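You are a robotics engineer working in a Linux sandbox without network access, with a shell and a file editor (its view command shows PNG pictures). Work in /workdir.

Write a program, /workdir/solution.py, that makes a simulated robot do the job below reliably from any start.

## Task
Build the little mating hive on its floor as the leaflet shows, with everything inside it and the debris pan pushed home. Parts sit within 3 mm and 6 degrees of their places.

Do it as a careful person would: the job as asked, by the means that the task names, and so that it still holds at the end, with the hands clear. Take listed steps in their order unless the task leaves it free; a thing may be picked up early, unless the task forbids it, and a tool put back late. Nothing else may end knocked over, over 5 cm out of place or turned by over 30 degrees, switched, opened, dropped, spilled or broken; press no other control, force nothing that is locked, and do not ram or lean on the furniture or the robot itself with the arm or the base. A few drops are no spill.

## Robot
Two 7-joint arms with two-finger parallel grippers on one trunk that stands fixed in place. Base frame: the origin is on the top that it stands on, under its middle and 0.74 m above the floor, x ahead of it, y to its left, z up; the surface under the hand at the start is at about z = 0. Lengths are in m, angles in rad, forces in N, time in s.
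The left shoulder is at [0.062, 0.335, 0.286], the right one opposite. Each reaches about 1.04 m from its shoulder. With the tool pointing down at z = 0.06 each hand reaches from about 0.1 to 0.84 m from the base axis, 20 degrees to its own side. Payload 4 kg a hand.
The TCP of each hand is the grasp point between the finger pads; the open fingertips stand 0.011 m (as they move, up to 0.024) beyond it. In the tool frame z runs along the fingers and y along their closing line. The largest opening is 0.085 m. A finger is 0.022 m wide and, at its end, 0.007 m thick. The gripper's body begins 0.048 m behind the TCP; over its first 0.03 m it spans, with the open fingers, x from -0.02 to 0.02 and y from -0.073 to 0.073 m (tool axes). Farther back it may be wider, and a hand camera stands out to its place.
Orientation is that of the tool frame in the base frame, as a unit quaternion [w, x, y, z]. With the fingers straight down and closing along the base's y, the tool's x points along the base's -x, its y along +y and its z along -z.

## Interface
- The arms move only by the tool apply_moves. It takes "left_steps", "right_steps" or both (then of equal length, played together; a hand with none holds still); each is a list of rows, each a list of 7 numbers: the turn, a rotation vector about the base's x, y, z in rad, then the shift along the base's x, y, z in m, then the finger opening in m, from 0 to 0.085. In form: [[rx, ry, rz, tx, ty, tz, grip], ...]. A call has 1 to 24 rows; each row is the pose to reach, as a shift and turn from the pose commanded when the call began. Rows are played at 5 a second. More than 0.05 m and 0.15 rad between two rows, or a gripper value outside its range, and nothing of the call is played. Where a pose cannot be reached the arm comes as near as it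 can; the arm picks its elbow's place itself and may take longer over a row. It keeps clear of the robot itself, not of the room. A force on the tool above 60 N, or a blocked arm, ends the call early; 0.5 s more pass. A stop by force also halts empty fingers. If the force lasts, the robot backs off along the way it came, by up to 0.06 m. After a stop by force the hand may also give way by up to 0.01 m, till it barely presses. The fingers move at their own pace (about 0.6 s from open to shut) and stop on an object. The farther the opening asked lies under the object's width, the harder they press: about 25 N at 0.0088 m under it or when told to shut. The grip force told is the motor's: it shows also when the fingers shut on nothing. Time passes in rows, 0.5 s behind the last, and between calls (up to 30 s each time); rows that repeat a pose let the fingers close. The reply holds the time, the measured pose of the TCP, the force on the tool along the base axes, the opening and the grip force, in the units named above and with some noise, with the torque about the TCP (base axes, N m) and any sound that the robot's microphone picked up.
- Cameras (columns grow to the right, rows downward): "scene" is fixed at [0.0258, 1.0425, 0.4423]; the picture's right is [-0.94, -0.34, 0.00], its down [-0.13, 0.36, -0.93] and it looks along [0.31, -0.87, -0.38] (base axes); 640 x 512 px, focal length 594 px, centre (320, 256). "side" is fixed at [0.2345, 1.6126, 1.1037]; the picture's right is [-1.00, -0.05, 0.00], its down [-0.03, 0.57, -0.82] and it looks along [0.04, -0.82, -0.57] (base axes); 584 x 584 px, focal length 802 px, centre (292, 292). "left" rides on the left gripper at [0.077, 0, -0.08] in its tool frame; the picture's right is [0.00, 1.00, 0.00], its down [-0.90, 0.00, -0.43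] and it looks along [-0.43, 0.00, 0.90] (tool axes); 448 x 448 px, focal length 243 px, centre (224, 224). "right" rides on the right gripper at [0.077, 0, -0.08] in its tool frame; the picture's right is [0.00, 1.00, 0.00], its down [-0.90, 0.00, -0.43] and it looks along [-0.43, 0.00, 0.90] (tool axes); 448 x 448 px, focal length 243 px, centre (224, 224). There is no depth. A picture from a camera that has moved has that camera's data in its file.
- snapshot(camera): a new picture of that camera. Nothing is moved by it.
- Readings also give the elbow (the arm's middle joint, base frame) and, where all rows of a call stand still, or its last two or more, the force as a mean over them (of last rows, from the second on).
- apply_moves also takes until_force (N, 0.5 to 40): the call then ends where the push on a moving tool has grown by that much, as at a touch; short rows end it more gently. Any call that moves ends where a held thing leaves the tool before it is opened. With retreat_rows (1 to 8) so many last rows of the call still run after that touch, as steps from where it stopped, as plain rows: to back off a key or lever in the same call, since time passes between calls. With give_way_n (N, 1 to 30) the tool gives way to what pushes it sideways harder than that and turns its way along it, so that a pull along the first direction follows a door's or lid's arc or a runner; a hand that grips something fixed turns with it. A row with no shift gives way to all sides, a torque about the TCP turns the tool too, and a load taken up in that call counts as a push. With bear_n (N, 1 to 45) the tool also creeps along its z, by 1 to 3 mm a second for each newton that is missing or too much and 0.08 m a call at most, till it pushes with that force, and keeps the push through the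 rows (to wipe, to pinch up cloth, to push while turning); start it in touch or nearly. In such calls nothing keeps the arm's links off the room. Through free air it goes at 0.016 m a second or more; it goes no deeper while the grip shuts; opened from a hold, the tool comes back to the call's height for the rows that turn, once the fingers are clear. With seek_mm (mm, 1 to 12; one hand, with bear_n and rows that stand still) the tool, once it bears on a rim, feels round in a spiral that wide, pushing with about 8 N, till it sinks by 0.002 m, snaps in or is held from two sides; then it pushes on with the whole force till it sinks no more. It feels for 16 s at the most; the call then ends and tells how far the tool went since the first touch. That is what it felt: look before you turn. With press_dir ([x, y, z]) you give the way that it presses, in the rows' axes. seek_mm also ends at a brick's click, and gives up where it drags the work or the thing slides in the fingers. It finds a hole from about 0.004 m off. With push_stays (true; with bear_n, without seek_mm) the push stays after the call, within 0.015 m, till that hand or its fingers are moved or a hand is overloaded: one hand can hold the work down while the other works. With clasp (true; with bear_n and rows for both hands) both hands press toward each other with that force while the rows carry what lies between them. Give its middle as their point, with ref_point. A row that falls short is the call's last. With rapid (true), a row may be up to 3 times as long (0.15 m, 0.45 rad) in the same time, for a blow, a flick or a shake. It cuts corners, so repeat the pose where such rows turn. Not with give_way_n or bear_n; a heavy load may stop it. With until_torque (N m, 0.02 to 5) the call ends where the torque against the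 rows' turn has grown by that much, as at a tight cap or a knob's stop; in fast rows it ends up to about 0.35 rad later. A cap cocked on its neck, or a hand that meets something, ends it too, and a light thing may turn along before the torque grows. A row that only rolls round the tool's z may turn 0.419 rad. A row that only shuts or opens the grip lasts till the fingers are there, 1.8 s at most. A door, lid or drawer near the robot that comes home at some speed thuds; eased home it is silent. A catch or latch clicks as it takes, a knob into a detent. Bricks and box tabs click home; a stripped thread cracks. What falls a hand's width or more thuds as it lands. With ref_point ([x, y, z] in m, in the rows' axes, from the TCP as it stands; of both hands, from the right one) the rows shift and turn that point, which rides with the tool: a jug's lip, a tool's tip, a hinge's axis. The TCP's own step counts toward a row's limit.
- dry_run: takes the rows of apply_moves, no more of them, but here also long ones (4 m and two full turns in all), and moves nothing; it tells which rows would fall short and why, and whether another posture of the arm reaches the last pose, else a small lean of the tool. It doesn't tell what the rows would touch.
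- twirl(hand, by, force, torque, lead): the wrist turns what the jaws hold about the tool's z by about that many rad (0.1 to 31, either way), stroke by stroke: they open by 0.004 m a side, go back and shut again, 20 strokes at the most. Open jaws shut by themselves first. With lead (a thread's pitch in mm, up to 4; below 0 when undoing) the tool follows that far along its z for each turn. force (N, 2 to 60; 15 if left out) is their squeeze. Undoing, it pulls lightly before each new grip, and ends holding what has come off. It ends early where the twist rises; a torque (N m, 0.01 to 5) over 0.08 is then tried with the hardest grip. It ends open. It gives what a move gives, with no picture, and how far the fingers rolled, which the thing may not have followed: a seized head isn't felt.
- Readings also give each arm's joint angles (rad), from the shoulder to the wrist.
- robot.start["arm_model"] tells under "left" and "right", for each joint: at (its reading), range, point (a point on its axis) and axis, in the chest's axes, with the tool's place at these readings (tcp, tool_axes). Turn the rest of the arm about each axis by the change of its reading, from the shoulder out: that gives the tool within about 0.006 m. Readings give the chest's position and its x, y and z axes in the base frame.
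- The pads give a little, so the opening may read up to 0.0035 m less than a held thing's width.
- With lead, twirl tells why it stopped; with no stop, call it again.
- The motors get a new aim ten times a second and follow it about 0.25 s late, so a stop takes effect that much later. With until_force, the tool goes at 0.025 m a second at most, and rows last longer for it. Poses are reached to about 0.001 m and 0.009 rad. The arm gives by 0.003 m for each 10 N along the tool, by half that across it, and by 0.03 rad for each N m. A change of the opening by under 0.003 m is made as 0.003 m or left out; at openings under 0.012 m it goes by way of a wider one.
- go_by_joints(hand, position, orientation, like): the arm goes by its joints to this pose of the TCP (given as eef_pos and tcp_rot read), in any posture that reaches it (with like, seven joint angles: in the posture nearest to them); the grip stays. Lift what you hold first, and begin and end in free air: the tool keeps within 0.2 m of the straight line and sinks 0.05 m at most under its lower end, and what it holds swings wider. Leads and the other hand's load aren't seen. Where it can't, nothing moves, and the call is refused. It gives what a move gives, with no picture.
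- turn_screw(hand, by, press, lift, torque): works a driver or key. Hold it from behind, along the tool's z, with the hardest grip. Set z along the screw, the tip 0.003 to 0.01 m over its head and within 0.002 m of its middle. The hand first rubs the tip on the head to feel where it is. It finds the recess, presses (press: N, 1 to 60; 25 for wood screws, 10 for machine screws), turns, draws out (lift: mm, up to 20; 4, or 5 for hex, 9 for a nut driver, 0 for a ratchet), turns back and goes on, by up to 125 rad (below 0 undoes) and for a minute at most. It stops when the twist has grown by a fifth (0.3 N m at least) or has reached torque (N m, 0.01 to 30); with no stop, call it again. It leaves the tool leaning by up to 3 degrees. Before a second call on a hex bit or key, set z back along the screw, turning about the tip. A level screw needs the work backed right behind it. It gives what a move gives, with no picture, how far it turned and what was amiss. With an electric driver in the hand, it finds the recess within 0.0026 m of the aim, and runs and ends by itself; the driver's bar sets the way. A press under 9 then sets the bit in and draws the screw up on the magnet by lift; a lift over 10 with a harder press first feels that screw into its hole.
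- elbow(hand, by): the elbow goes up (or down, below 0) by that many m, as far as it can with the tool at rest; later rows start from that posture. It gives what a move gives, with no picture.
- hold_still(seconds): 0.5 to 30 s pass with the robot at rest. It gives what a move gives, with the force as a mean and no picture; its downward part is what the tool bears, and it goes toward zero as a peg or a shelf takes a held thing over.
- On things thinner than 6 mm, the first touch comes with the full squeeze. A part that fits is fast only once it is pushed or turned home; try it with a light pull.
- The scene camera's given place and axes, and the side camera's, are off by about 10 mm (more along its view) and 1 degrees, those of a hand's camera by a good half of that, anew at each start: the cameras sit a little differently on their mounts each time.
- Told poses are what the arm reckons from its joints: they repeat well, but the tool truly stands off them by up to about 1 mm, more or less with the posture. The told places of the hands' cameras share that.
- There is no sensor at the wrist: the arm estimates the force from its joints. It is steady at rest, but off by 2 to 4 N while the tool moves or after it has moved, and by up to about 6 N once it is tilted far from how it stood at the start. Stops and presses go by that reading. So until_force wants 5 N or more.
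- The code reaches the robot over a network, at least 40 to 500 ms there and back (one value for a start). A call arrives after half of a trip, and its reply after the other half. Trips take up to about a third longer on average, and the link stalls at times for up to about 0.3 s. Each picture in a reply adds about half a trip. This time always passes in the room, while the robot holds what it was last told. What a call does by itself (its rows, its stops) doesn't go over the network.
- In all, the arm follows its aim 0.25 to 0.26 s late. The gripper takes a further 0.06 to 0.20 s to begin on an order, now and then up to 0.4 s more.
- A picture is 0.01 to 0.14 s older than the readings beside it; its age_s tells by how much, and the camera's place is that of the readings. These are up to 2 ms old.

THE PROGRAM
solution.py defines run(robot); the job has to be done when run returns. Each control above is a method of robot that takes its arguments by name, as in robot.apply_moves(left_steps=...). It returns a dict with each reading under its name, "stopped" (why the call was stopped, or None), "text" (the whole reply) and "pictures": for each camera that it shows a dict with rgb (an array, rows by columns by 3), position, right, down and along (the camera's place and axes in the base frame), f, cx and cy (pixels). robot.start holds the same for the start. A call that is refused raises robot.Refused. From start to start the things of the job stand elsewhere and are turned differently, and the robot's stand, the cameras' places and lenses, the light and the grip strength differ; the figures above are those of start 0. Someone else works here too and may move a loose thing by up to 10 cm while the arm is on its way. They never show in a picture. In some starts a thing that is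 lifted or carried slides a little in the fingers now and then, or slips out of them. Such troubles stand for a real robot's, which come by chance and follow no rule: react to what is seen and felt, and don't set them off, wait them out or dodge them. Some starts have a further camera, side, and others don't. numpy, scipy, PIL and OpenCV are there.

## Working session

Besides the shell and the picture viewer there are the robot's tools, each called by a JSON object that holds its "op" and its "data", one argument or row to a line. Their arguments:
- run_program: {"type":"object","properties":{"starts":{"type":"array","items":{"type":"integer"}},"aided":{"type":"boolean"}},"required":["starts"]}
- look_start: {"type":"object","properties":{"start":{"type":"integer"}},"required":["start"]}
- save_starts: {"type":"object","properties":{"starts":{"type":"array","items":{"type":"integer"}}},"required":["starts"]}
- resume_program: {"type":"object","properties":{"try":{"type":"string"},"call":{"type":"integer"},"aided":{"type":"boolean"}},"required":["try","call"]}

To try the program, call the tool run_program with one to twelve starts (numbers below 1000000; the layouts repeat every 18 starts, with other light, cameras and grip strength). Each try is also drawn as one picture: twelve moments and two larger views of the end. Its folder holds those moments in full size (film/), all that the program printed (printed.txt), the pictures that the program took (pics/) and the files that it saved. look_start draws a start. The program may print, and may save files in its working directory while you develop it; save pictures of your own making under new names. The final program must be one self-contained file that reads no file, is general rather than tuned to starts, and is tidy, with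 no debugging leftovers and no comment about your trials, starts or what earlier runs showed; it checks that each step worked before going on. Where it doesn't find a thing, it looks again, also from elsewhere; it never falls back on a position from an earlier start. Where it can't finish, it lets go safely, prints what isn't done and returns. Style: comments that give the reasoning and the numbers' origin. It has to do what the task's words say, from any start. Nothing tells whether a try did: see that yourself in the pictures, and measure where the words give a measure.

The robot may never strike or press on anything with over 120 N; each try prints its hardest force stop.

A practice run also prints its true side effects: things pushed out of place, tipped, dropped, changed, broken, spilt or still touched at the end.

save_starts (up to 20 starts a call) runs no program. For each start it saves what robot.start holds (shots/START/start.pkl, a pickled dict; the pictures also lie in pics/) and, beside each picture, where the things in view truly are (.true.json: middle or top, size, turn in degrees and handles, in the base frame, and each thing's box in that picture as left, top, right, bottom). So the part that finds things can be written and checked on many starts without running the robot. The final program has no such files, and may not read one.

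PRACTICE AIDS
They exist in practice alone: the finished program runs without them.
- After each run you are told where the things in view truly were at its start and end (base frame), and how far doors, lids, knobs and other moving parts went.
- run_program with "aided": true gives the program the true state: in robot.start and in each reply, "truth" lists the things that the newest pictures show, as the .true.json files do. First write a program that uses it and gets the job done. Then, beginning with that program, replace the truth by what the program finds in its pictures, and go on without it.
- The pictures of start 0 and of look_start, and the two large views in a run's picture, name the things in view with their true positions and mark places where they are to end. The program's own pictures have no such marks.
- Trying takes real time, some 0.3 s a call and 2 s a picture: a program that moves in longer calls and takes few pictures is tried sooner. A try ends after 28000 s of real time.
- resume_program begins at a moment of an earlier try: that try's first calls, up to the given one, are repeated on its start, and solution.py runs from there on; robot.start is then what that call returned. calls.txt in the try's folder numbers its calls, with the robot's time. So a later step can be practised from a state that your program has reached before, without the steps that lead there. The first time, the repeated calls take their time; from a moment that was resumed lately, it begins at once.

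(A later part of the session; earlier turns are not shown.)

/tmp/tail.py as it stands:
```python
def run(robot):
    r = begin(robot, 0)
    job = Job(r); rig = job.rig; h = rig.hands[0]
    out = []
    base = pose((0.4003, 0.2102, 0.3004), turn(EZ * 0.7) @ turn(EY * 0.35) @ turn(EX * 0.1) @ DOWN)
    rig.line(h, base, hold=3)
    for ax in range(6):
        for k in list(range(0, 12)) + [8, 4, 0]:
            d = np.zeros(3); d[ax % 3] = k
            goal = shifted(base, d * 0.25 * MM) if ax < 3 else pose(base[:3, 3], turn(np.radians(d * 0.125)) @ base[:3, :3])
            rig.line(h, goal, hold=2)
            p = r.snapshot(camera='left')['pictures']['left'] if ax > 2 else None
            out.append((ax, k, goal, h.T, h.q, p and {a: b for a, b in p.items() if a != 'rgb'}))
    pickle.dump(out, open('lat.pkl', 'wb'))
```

```bash
cd /workdir; ls; wc -l src/*.py; ls dev; cat dev/mk.sh; cat dev/tail.py; cat dev/hook.py
```

```text
__pycache__
dev
pics
runs
shots
solution.py
src
start0
    92 src/a_geometry.py
   115 src/b_arm.py
   262 src/c_shapes.py
   470 src/d_vision.py
   166 src/e_world.py
   213 src/f_planning.py
   237 src/g_robot.py
   194 src/h_transfer.py
   706 src/i_job.py
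  2455 total
base.py
bev.py
cfg.txt
col.py
colplot.py
ev.py
exp.py
hook.py
kin.py
layouts.py
meas.py
mk.sh
mo.py
models.py
n.sh
off.py
pics.py
ref.py
replay.py
rooms.pkl
s.sh
sheet.py
sv.py
tail.py
tr.py
#!/bin/bash
# usage: mk.sh tail.py  -> solution.py = src + hooks + tail
cd /workdir; cat src/*.py dev/hook.py "$@" > solution.py; python3 -m py_compile solution.py && wc -l solution.py
def run(robot):
    cfg = eval(open('/workdir/dev/cfg.txt').read())
    resumed = robot.start.get('time_s', 0) > 0
    r = begin(robot, cfg['call'] if resumed else 0)
    try:
        if resumed:
            job = load_job('/workdir/runs/%s/ck_%d.pkl' % (cfg['try'], cfg['call']), r)
            for h in job.rig.hands: h.read(robot.start)
        else:
            job = Job(r); job.persist(job.survey)
            for t in job.world.scene: NOTE('is', t.name, t.T)
            for h in job.rig.hands: NOTE(h.name, h.camera.error * 1000)
            checkpoint(job, 'survey')
        for step in STEPS[len(job.built):cfg.get('upto', 15)]:
            job.persist(job.place_pan) if step.shape is PAN else job.persist(job.place, step)
            checkpoint(job, 'after ' + job.built[-1].name)
        print('DONE', len(job.built))
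    except Exception as e:
        NOTE(traceback.format_exc()); print('FAILED', e)
        save_job(job, 'fail.pkl')
    try: job.stand_back()
    except Exception as e: NOTE(traceback.format_exc())

# ======== development hooks (not part of the final program) ========
import pickle, time, os, sys, io, traceback
np.set_printoptions(precision=4, suppress=True, linewidth=200)
_F = None
def NOTE(*a):
    def f(x):
        if isinstance(x, np.ndarray) and x.shape == (4, 4): return '<%.1f %.1f %.1f yaw %.2f tilt %.2f>' % (*(x[:3, 3] * 1000), np.degrees(yaw_of(x)), np.degrees(np.arccos(min(1, abs(x[2, 2])))))
        if isinstance(x, (float, np.floating)): return '%.3g' % x
        return str(x)
    if _F: _F.write('[%d] ' % _R.n + ' '.join(f(x) for x in a) + '\n'); _F.flush()
class Rec:
    def __init__(s, r, n=0):
        s.r = r; s.start = r.start; s.Refused = r.Refused; s.n = n; s.truth = {}; s.f = open('rec.pkl', 'wb')
        s.dump(('start', {}, {k: v for k, v in r.start.items() if k != 'pictures'}))
    def dump(s, x):
        if s.f: pickle.dump(x, s.f); s.f.flush()
    def __getattr__(s, name):
        def call(**kw):
            s.n += 1
            try: rep = getattr(s.r, name)(**kw)
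            except s.Refused as e:
                s.n -= 1; NOTE('REFUSED', name, e, kw if name == 'go_by_joints' else ''); raise
            s.dump((name, kw, {**rep, 'pictures': {c: {k: v for k, v in p.items() if k != 'rgb'} for c, p in rep.get('pictures', {}).items()}}))
            if rep.get('stopped'): NOTE('stopped', name, rep['stopped'])
            if 'truth' in rep: s.truth = rep['truth']
            s.last = rep
            return rep
        return call
_SHAPES = {k: v for k, v in list(globals().items()) if isinstance(v, Shape)}
def save_job(job, name):
    class P(pickle.Pickler):
        def persistent_id(s, o):
            if isinstance(o, Rec): return 'robot'
            if isinstance(o, Shape):
                for k, v in _SHAPES.items():
                    if v is o: return k
            if isinstance(o, type) and globals().get(o.__name__) is o: return o.__name__
    with open(name, 'wb') as f: P(f).dump(job)
def load_job(name, robot):
    class U(pickle.Unpickler):
        def persistent_load(s, k): return robot if k == 'robot' else globals()[k]
    return U(open(name, 'rb')).load()
def checkpoint(job, tag):
    NOTE('CHECKPOINT', tag, 'cpu %.0f' % time.process_time(), 'wall %.0f' % (time.time() - _T0)); save_job(job, 'ck_%d.pkl' % _R.n)
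def begin(robot, n=0):
    global _F, _R, _T0
    _F = open('notes.txt', 'w'); _R = Rec(robot, n); _T0 = time.time()
    return _R
def _wrap():
    m, p, l = Job.measure, Rig.picture, Job.locate
    def picture(s, hand):
        v = p(s, hand); v.n = _R.n; return v
    def measure(s, views, part, host=GROUND, *a):
        if _F: save_job((s, [v.n for v in views], part, None if host is GROUND else host), 'm_%d.pkl' % _R.n)
        return m(s, views, part, host, *a)
    def locate(s, hand, part):
        if _F: save_job((s, [_R.n + 2], part, None), 'l_%d.pkl' % (_R.n + 2))
        return l(s, hand, part)
    Job.measure, Rig.picture, Job.locate = measure, picture, locate
_wrap()
```

```bash
cd /workdir; cat src/a_geometry.py src/b_arm.py src/c_shapes.py
```

```text
import collections
import contextlib
import functools
import itertools
import math

import cv2
import numpy as np
from scipy import ndimage
from scipy.sparse.csgraph import dijkstra
from scipy.spatial.transform import Rotation

# ----------------------------------------------------------------------------
# Poses.  A pose is a 4 x 4 matrix; lengths are in metres, angles in radians.
# ----------------------------------------------------------------------------
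MM = 0.001
EX, EY, EZ = np.eye(3)
HANDS = ("left", "right")


def unit(v):
    v = np.asarray(v, float)
    return v / np.linalg.norm(v, axis=-1, keepdims=True)


def turn(vector):
    """The rotation matrix of a rotation vector."""
    return cv2.Rodrigues(np.asarray(vector, float))[0]


def turn_of(rotation):
    """The rotation vector of a rotation matrix."""
    return Rotation.from_matrix(rotation[:3, :3]).as_rotvec()


def pose(place=(0, 0, 0), rotation=None):
    out = np.eye(4)
    out[:3, 3] = place
    if rotation is not None:
        out[:3, :3] = rotation
    return out


def flat(x, y, yaw=0.0, z=0.0):
    """The pose of an upright thing."""
    return pose((x, y, z), turn(EZ * yaw))


def inverse(T):
    return pose(-T[:3, :3].T @ T[:3, 3], T[:3, :3].T)


def carry(T, points):
    """The points of a thing that stands at T."""
    return points @ T[:3, :3].T + T[:3, 3]


def shifted(T, by):
    """T moved along the outer axes."""
    return pose(T[:3, 3] + by, T[:3, :3])


def nudge(step):
    """The small motion [turn, shift] as a pose."""
    return pose(step[3:], turn(step[:3]))


def yaw_of(T):
    return math.atan2(T[1, 0], T[0, 0])


def wrap(angle):
    return (angle + np.pi) % (2 * np.pi) - np.pi


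def apart(A, B):
    """The distance and the angle between two poses."""
    cosine = (np.trace(A[:3, :3].T @ B[:3, :3]) - 1) / 2
    return np.linalg.norm(A[:3, 3] - B[:3, 3]), math.acos(min(1.0, max(-1.0, cosine)))


def differ(A, B, distance, angle):
    """Whether two poses are more than this distance or this angle apart."""
    return bool(np.greater(apart(A, B), (distance, angle)).any())


def between(A, B, share):
    """The pose that lies this share of the straight way from A to B."""
    way = turn_of(B[:3, :3] @ A[:3, :3].T)
    return pose(A[:3, 3] + share * (B[:3, 3] - A[:3, 3]), turn(share * way) @ A[:3, :3])


# ----------------------------------------------------------------------------
# The arms.  All functions work on stacks of postures at once.
# ----------------------------------------------------------------------------
def spins(axis, angles):
    """Rotation matrices about one axis, by Rodrigues' formula."""
    K = np.cross(np.eye(3), axis)
    angles = np.asarray(angles, float)[..., None, None]
    return np.eye(3) + np.sin(angles) * K + (1 - np.cos(angles)) * (K @ K)


def euler_zyz(R, flipped):
    """The angles of Rz Ry Rz = R: the set with the small first turn, or the other."""
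    angles = np.stack([np.arctan2(R[:, 1, 2], R[:, 0, 2]), np.arccos(np.clip(R[:, 2, 2], -1, 1)),
                       np.arctan2(R[:, 2, 1], -R[:, 2, 0])], 1)
    other = wrap(angles * [1, -1, 1] + [np.pi, 0, np.pi])
    return np.where(flipped(angles)[:, None], other, angles)


class Arm:
    """The kinematics of one arm, from the model that the robot tells."""

    def __init__(self, start, hand):
        model = start["arm_model"][hand]
        chest = pose(start["chest position"], np.array(start["chest axes"]).T)
        points = carry(chest, np.array(model["point"]))
        axes = unit(np.array(model["axis"]) @ chest[:3, :3].T)
        tool = chest @ pose(model["tcp"], Rotation.from_matrix(np.array(model["tool_axes"]).T).as_matrix())
        # Turn every joint back to zero, where the arm stands straight up.
        for j in reversed(range(7)):
            R = turn(-model["at"][j] * axes[j])
            back = pose(points[j] - R @ points[j], R)
            points[j + 1:], axes[j + 1:], tool = carry(back, points[j + 1:]), axes[j + 1:] @ R.T, back @ tool
        self.points, self.axes, self.straight = points, axes, tool
        self.signs = np.sign(axes.sum(1))
        self.low, self.high = np.array(model["range"]).T
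        self.shoulder = np.array([*points[0, :2], points[1, 2]])
        self.upper, self.fore, self.wrist = np.diff([*points[[1, 3, 5], 2], tool[2, 3]])
        # Column, upper arm, forearm and wrist, each with the link that carries it; the
        # joints between them are thicker.  The flange lies 0.15 m behind the TCP.
        shoulder, elbow, wrist = (np.array([points[j - 1, 0], points[j - 1, 1] / 2 + points[j + 1, 1] / 2, points[j, 2]]) for j in (1, 3, 5))
        limbs = [(0, chain([*points[0, :2], 0.02], shoulder, 0.050)), (0, chain(shoulder, shoulder, 0.062)),
                 (1, chain(shoulder, elbow, 0.051)[1:-1]), (2, chain(elbow, elbow, 0.062)),
                 (3, chain(elbow, wrist, 0.047)[1:-1]), (4, chain(wrist, wrist, 0.052)),
                 (5, chain(wrist, carry(tool, -0.16 * EZ), 0.042)[1:])]
        self.limbs = np.vstack([balls for _, balls in limbs])
        self.carriers = np.concatenate([[link] * len(balls) for link, balls in limbs])

    def links(self, q):
        """The motions of the seven links from the straight arm, and the tool's pose."""
        q = np.atleast_2d(q)
        out = np.zeros((len(q), 8, 4, 4))
        out[..., 3, 3] = 1
        for j in range(7):
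            out[:, j, :3, :3] = R = spins(self.axes[j], q[:, j])
            out[:, j, :3, 3] = self.points[j] - R @ self.points[j]
            if j:
                out[:, j] = out[:, j - 1] @ out[:, j]
        out[:, 7] = out[:, 6] @ self.straight
        return out

    def tool(self, q):
        return self.links(q)[0, 7]

    def balls(self, q, gap, load=np.zeros((0, 4))):
        """For each posture the balls of the arm, then of the hand, then of its load."""
        links = self.links(q)
        hand = np.vstack([HAND_BALLS, finger_balls(gap), load])
        limbs = np.einsum("nbij,bj->nbi", links[:, self.carriers, :3], np.c_[self.limbs[:, :3], np.ones(len(self.limbs))])
        centres = np.concatenate([limbs, hand[:, :3] @ links[:, 7, :3, :3].swapaxes(1, 2) + links[:, 7, None, :3, 3]], 1)
        return np.dstack([centres, np.tile(np.r_[self.limbs[:, 3], hand[:, 3]], (len(links), 1))])

    def settle(self, q, goals, rounds=6):
        """The postures near q that reach the goals (damped Newton steps), and which do."""
        q = np.array(q, float)
        for step in range(rounds + 1):
            links = self.links(q)
            tools = links[:, 7]
            miss = np.c_[goals[:, :3, 3] - tools[:, :3, 3],
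                         0.3 * Rotation.from_matrix(goals[:, :3, :3] @ tools[:, :3, :3].swapaxes(-1, -2)).as_rotvec()]
            size = np.linalg.norm(miss, axis=1)
            if step == rounds or size.max() < 1e-5:
                return q, size < 2e-4
            axes = np.einsum("njab,jb->nja", links[:, :7, :3, :3], self.axes)
            points = np.einsum("njab,jb->nja", links[:, :7, :3, :3], self.points) + links[:, :7, :3, 3]
            J = np.concatenate([np.cross(axes, tools[:, None, :3, 3] - points), 0.3 * axes], 2)
            q += np.clip(J @ np.linalg.solve(J.swapaxes(-1, -2) @ J + 2e-5 * np.eye(6), miss[..., None]), -0.3, 0.3)[..., 0]

    def solve(self, goals, swivel, flip=False):
        """Postures for the goals with the elbow swung sideways from upright by swivel."""
        goals = np.asarray(goals).reshape(-1, 4, 4)
        swivel = np.broadcast_to(swivel, len(goals))[:, None]
        reach = goals[:, :3, 3] - self.wrist * goals[:, :3, 2] - self.shoulder
        span = np.linalg.norm(reach, axis=1, keepdims=True)
        cosine = (span ** 2 - self.upper ** 2 - self.fore ** 2) / (2 * self.upper * self.fore)
        bend = np.arccos(np.clip(cosine, -0.99, 0.9999))
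        lift = np.arctan2(self.fore * np.sin(bend), self.upper + self.fore * np.cos(bend))
        along = reach / span
        side = unit(np.cross(EZ, along) + 1e-9)
        out = np.cos(swivel) * np.cross(along, side) + np.sin(swivel) * side
        upper, hinge = np.cos(lift) * along + np.sin(lift) * out, np.cross(out, along)
        R = np.stack([np.cross(hinge, upper), hinge, upper], 2)
        shoulder = euler_zyz(R, lambda a: abs(a[:, 2]) > np.pi / 2)
        rest = (R @ spins(EY, bend[:, 0])).swapaxes(-1, -2) @ goals[:, :3, :3] @ self.straight[:3, :3].T
        wrist = euler_zyz(rest, lambda a: (abs(a[:, 0]) > np.pi / 2) != flip)
        q = np.c_[shoulder, bend, wrist] * self.signs
        good = (abs(cosine[:, 0]) < 1) & (self.slack(q) > -0.1)
        if good.any():
            q[good], good[good] = self.settle(q[good], goals[good])
        return q, good & (self.slack(q) > 0.02)

    def slack(self, q):
        """How far the nearest joint is from its stop."""
        return np.minimum(q - self.low, self.high - q).min(-1)



# ----------------------------------------------------------------------------
# Shapes.  Every thing is a few coloured boxes and upright rods, written down
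# in millimetres as measured in close pictures; the origin is under its middle.
# ----------------------------------------------------------------------------
WOOD, GREEN, BLUE, YELLOW, RED, ORANGE, CREAM, GREY, BROWN, PAPER, VENEER, PLAIN = range(12)


def box(x, y, z, colour):
    """A box.  A single number for x or y means from minus to plus that much."""
    spans = [(-s, s) if np.isscalar(s) else sorted(s) for s in (x, y, z)]
    return [[*np.transpose(spans).ravel(), colour, 0]]


def rod(x, y, radius, z, colour, corner=False):
    """An upright rod; of one that rounds off a corner only the outer quarter shows."""
    return [[x - radius, y - radius, z[0], x + radius, y + radius, z[1], colour, 1 + corner]]


def mirrored(solids, *axes):
    """The solids with their mirror images along each of the axes."""
    for axis in axes:
        images = np.array(solids, float)
        images[:, [axis, axis + 3]] = -images[:, [axis + 3, axis]]
        solids = solids + images.tolist()
    return solids


def ring(x, y, radius, z):
    """The outline of a hole."""
    return [(x + radius * math.cos(a), y + radius * math.sin(a), z) for a in np.linspace(0, 2 * np.pi, 17)]


def steps(length, spacing):
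    """Evenly spread shares of a length, at most this far apart."""
    count = max(1, math.ceil(length / spacing))
    return (np.arange(count) + 0.5) / count


class Shape:
    """Solids, with points on their edges (to fit) and on their skin (to recognise).

    An edge's row has the point, the direction, the way in to where the bevelled edge shows,
    and the edge's number.  turns tells in how many ways round the shape looks the same.
    """

    def __init__(self, solids, marks=(), spacing=2.5 * MM, bevel=0.0, turns=1):
        solids, self.bevel, self.turns = np.array(solids, float), bevel * MM, turns
        self.low, self.high = solids[:, :3] * MM, solids[:, 3:6] * MM
        self.colours, self.round, self.corner = solids[:, 6].astype(int), solids[:, 7] > 0, solids[:, 7] > 1
        self.middles, self.halves = (self.low + self.high) / 2, (self.high - self.low) / 2
        self.least, self.most = self.low.min(0), self.high.max(0)
        self.middle, self.half = (self.least + self.most) / 2, (self.most - self.least) / 2
        self.radius, self.spacing = np.linalg.norm(self.half), spacing
        edges = [edge for i in range(len(solids)) for edge in (self.rims if self.round[i] else self.ridges)(i)]
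        edges += [[[*(a + b) / 2, *unit(b - a), 0, 0, 0] for a, b in itertools.pairwise(np.array(line) * MM)] for line in marks]
        self.edges = np.array([[*row, number] for number, edge in enumerate(edges) for row in edge])
        skin = np.vstack([self.faces(i, self.radius / 16) for i in range(len(solids))])
        self.skin = skin[self.distance(skin[:, :3] + 0.1 * MM * skin[:, 3:6]) > 0]

    def balls(self):
        """Eighty small balls spread over the shape, corners first, to stand for it when it is carried."""
        points = np.vstack([self.edges[:, :3], self.skin[:, :3]])
        away, chosen = np.linalg.norm(points - self.middle, axis=1), []
        for _ in range(80):
            chosen.append(points[away.argmax()])
            to_newest = np.linalg.norm(points - chosen[-1], axis=1)
            away = np.minimum(away, to_newest) if chosen[1:] else to_newest
        return np.c_[chosen, np.full(80, away.max() / 4)]

    def ridges(self, i):
        """A box's edges, but not where they lie flush with a neighbour."""
        for axis in np.flatnonzero(self.halves[i] > 1.6 * MM):
            along, across, upward = np.roll(np.eye(3), -axis, 0)
            sides = [a * across + b * upward for a, b in itertools.product((-1, 1), repeat=2)]
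            shares = 2 * steps(2 * self.halves[i, axis], self.spacing)[:, None] - 1
            for side in sides:
                points = self.middles[i] + self.halves[i] * (side + shares * along)
                filled = sum(self.distance(points + 0.1 * MM * probe) == 0 for probe in sides)
                yield np.c_[points, np.tile(along, (len(points), 1)), np.outer(filled == 1, -side / 2)][filled % 2 == 1]

    def radials(self, i, angles):
        """The directions from a rod's axis at these angles, as far as it shows there."""
        radials = np.c_[np.cos(angles), np.sin(angles)]
        return radials[(radials * self.middles[i, :2] * self.corner[i] >= 0).all(1)]

    def rims(self, i):
        radius = self.halves[i, 0]
        for z, inward in (self.low[i, 2], 0.5), (self.high[i, 2], -0.5):
            yield [[*(self.middles[i, :2] + radius * out), z, -out[1], out[0], 0, *-out / 2, inward]
                   for out in self.radials(i, 2 * np.pi * steps(2 * np.pi * radius, self.spacing / 2))]

    def faces(self, i, spacing):
        """Point, normal and colour on the faces of a solid."""
        found = []
        for axis, sign in itertools.product(range(3), (-1, 1)):
            shares = [[sign] if k == axis else 2 * steps(2 * self.halves[i, k], spacing) - 1 for k in range(3)]
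            points = np.array(list(itertools.product(*shares)))
            normals = np.tile(sign * np.eye(3)[axis], (len(points), 1))
            if self.round[i]:
                # Squeeze the square onto the circle.
                points[:, :2] *= np.sqrt(1 - points[:, 1::-1] ** 2 / 2)
                normals = normals if axis == 2 else points * [1, 1, 0]
            if np.prod(np.delete(self.halves[i], axis)) > spacing ** 2 / 8:
                found.append(np.c_[self.middles[i] + self.halves[i] * points, normals, np.full(len(points), self.colours[i])])
        return np.vstack(found + [np.zeros((0, 7))])

    def outlines(self, eye):
        """The edges, with the lines where the rods turn away from this eye."""
        found = [self.edges]
        for i in np.flatnonzero(self.round):
            middle, half = self.middles[i], self.halves[i]
            away = np.linalg.norm((eye - middle)[:2])
            if away > 1.5 * half[0]:
                angles = math.atan2(*(eye - middle)[1::-1]) + np.array([-1, 1]) * math.acos(half[0] / away)
                for out in self.radials(i, angles):
                    found.append([[*(middle + half * [*out, 2 * s - 1]), *EZ, 0, 0, 0, -len(found)] for s in steps(2 * half[2], 1.5 * MM)])
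        return np.vstack(found)

    def distance(self, points):
        """How far the points lie outside; zero within."""
        corner = self.halves[:, 0] * self.round
        x, y, z = (np.maximum(abs(points[:, k, None] - self.middles[:, k]) - self.halves[:, k] + (k < 2) * corner, 0)
                   for k in range(3))
        return np.sqrt((np.maximum(np.sqrt(x * x + y * y) - corner, 0) ** 2 + z * z).min(1))

    def hits(self, eye, rays):
        """At what multiple of each ray from the eye the shape begins (inf for a miss)."""
        out = np.full(len(rays), np.inf)
        pace = 1 / np.where(abs(rays) < 1e-9, 1e-9, rays)
        ends = (self.least - eye) * pace, (self.most - eye) * pace
        near = np.flatnonzero(np.minimum(*ends).max(1).clip(0) < np.maximum(*ends).min(1))
        # The solids are taken a hair smaller, so that none hides its own edges.
        ends = [[(limit[:, k] - eye[k]) * pace[near, k, None] for limit in (self.low + 1e-4, self.high - 1e-4)] for k in range(3)]
        enter = np.maximum.reduce([np.minimum(*pair) for pair in ends])
        leave = np.minimum.reduce([np.maximum(*pair) for pair in ends])
        for i in np.flatnonzero(self.round):
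            offset, level = (eye - self.middles[i])[:2], rays[near, :2]
            a, b = (level ** 2).sum(1) + 1e-12, level @ offset
            root = np.sqrt(np.maximum(b * b - a * (offset @ offset - (self.halves[i, 0] - 2e-4) ** 2), 0))
            enter[:, i], leave[:, i] = np.maximum(enter[:, i], (-b - root) / a), np.minimum(leave[:, i], (root - b) / a)
        out[near] = np.where((enter < leave) & (leave > 0), enter, np.inf).min(1)
        return out


def tray(x, y, height, wall, radius, colour):
    """An open box with rounded corners."""
    return (box(x - wall, y - wall, (0, wall), colour) + mirrored(box((x - wall, x), y - radius, (0, height), colour), 0)
            + mirrored(box(x - radius, (y - wall, y), (0, height), colour), 1)
            + mirrored(rod(x - radius, y - radius, radius, (0, height), colour, True), 0, 1))


# The floor: x runs from the entrance to the feeder end, the pan's slot opens toward -y.
DECK, EAVES = 26, 126
POST = (box((89, 107), (49, 67), (DECK, EAVES), WOOD)
        + box((82, 89), (49, 53.4), (DECK, EAVES), WOOD) + box((82, 89), (62.6, 67), (DECK, EAVES), WOOD)
        + box((89, 93.4), (42, 49), (DECK, EAVES), WOOD) + box((102.6, 107), (42, 49), (DECK, EAVES), WOOD))
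FLOOR = Shape(
    box(107, 67, (0, 4), BROWN) + mirrored(box((71, 107), 67, (4, 18), WOOD), 0) + box(71, (46, 67), (4, 18), WOOD)
    + box(107, 67, (18, DECK), WOOD) + mirrored(POST, 0, 1)
    + rod(98, 58, 3, (EAVES, 134), PLAIN) + rod(-98, -58, 3, (EAVES, 134), PLAIN)
    + box((-140, -107), 41.5, (18, DECK), WOOD) + box((-78, 22), 40, (DECK, DECK + 0.3), GREY)
    + box((31, 35), 40, (DECK, 30), WOOD) + box((82, 86), 35, (DECK, 30), WOOD)
    + mirrored(box((40, 76), (46, 50), (DECK, 30), WOOD), 1)
    + box((-122, -118), 32, (DECK, 30), WOOD) + mirrored(box((-118, -104), (27.5, 32), (DECK, 30), WOOD), 1))
PAN = Shape(tray(69.5, 54.7, 12, 1, 3, GREY) + box(12, (-82, -54.7), (0, 3), GREY) + rod(0, -73, 8, (3, 28), RED))
FEEDER = Shape(tray(22.5, 45, 80, 2, 3.5, ORANGE), bevel=0.3, turns=2)
CANDY = Shape(box(16, 36, (0, 34), CREAM), bevel=0.8, turns=2)
END_WALL = Shape(box(48.5, 4, (0, 100), BLUE), bevel=0.45, turns=2)
ENTRANCE_WALL = Shape(box(48.5, 4, (12, 100), YELLOW) + mirrored(box((18, 48.5), 4, (0, 12), YELLOW), 0), bevel=0.45, turns=2)
TEETH = (-88.5, -76.2), (-56, -43.3), (-23, -10.2), (10, 19.7), (28.1, 88.5)
SIDE_WALL = Shape(sum((box(tooth, 4, (90, 100), GREEN) for tooth in TEETH), box(88.5, 4, (0, 90), GREEN)), bevel=0.25)
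EXCLUDER = Shape(box(3, 62, (90, 98), GREY) + box(2, 47, (0, 90), PLAIN), turns=2)
BLOCK = Shape(box(6, 25, (0, 24), RED), bevel=0.9, turns=2)
FRAME = Shape(box(9, 62, (77, 85), WOOD) + mirrored(box(6, (40, 46), (0, 77), WOOD), 1)
              + box(6, 40, (0, 5.5), WOOD) + box(1, 40, (5.5, 77), PLAIN), bevel=0.15, turns=2)
CROWN = Shape(box(107, 67, (0, 6), WOOD) + box(7, 50, (6, 22), WOOD) + mirrored(box((75, 89), 50, (6, 22), WOOD), 0),
              [ring(-49.6, 0, 7, 6), ring(98, 58, 4, 6), ring(-98, -58, 4, 6)])
CELL = Shape(rod(0, 0, 10.8, (31, 43), RED) + rod(0, 0, 6, (21, 31), RED) + rod(0, 0, 4.5, (5, 21), PLAIN) + rod(0, 0, 2, (0, 5), PLAIN), turns=24)
ROOF = Shape(box(114.5, 74.5, (0, 35), GREEN) + box(114.5, 74.5, (35, 37), GREY) + box(30, 7, (37, 57), BROWN), turns=2)

# What is on the table besides the parts: two racks with pegs, and a stand for the cell.
WALL_RACK = Shape(sum((mirrored(box((22, 38), (y + 5.3, y + 11), (8, 30), BROWN), 0, 1) for y in (-66, -22, 22, 66)),
                      box(94, 85, (0, 8), BROWN)))
FRAME_RACK = Shape(sum((mirrored(box((x + 7, x + 13), (22, 38), (8, 30), BROWN), 0, 1) for x in (-69, -23, 23, 69)),
                       box(88, 60, (0, 8), BROWN)))
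CELL_STAND = Shape(rod(0, 0, 19.5, (0, 4), BROWN) + rod(0, 0, 13.3, (4, 35), BROWN), [ring(0, 0, 6, 35)])
# The leaflet is a sheet that leans back by 30 degrees from its lower edge.
LEAFLET = Shape(box((0, 298), 207.5, (-1, 0), PAPER), spacing=8 * MM)
# From its lower edge: the table top, and the leaflet's stand and the two walls behind it.
TABLE = Shape(box((-686, 214), (-700, 680), (-1, 0), VENEER), spacing=8 * MM)
ROOM = Shape(box((80, 190), 130, (0, 120), PLAIN) + box((214, 400), 900, (0, 1500), PLAIN)
             + box((-900, 400), (-900, -700), (0, 1500), PLAIN), spacing=1.0)
LEAN = pose((0, 0, 8 * MM), turn(-EY * math.radians(59.7)))


class Thing:
    """A shape at a pose, on the table or carried along by another thing or a hand."""

    def __init__(self, name, shape, at, on=None):
        self.name, self.shape, self.at, self.on = name, shape, at, on

    @property
    def T(self):
        return self.at if self.on is None else self.on.T @ self.at

    @T.setter
    def T(self, value):
        self.at = value if self.on is None else inverse(self.on.T) @ value

    def fix_to(self, carrier):
        """From now on the thing goes with the carrier (None: stays where it is)."""
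        here, self.on = self.T, carrier
        self.T = here

    def middle(self):
        return carry(self.T, self.shape.middle)

    def pivot(self):
        """The frame in which its small motions are reckoned: in a hand between the pads, else at its middle."""
        if self.on is None:
            return pose(self.middle())
        return pose(self.middle(), self.on.T[:3, :3]) if isinstance(self.on, Thing) else self.on.pads()

    def turn_toward(self, T):
        """Of the ways round that look the same, take the one nearest to this pose."""
        ways = [self.T @ flat(0, 0, 2 * np.pi * i / self.shape.turns) for i in range(self.shape.turns)]
        self.T = min(ways, key=lambda way: apart(way, T)[1])


# ----------------------------------------------------------------------------
# The robot's body as balls (x, y, z, radius), measured in pictures of it.
# ----------------------------------------------------------------------------
def chain(start, end, radius):
    """Balls along a line, close enough to make a smooth rod."""
    count = math.ceil(math.dist(start, end) / (0.8 * radius)) + 1
    return np.c_[np.linspace(start, end, count), np.full(count, radius)]


def fingertip(gap):
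    """How far the tips stand beyond the TCP: the fingers swing on links of 57 mm."""
    return math.sqrt((57 * MM) ** 2 - (gap / 2 - 5 * MM) ** 2) - 32 * MM


def finger_balls(gap):
    """Both fingers, in the tool frame: tip, pad, knuckle and the links behind."""
    y, z = gap / 2 / MM, fingertip(gap) / MM
    finger = [(x, y + 3.5, z - 3.5, 3.5) for x in (-8, -2.7, 2.7, 8)]
    finger += [(x, y + 6.3, z - back, 6.3) for x in (-5.5, 5.5) for back in (12, 21, 30)]
    finger += [(x, y + 7, z - 53, 7) for x in (-13, 13)]
    finger += [(0, y + 15, z - 44, 14), (0, y / 2 + 36, z / 2 - 58, 15), (0, 47 + y / 8, -62 - 0.66 * y, 16)]
    return np.vstack([finger, np.array(finger) * [1, -1, 1, 1]]) * MM


# The palm and the gripper's body, the camera on its bracket, and the box opposite.
HAND_BALLS = MM * np.vstack([
    chain((0, -22, -70), (0, 22, -70), 21), [(0, 0, -108, 41), (0, 0, -135, 41), (-44, 0, -95, 20), (-44, 0, -112, 20)],
    [(81, 0, -100, 22), (55, 0, -115, 18)], chain((52, -30, -157), (52, 30, -157), 22)])
# The camera pole stands between the arms and leans back.
POLE_BALLS = MM * np.vstack([chain((0, 0, 10), (0, 0, 55), 52), chain((-30, 0, 75), (-110, 0, 75), 38),
                             chain((-80, 0, 90), (-380, 0, 900), 28)])
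```

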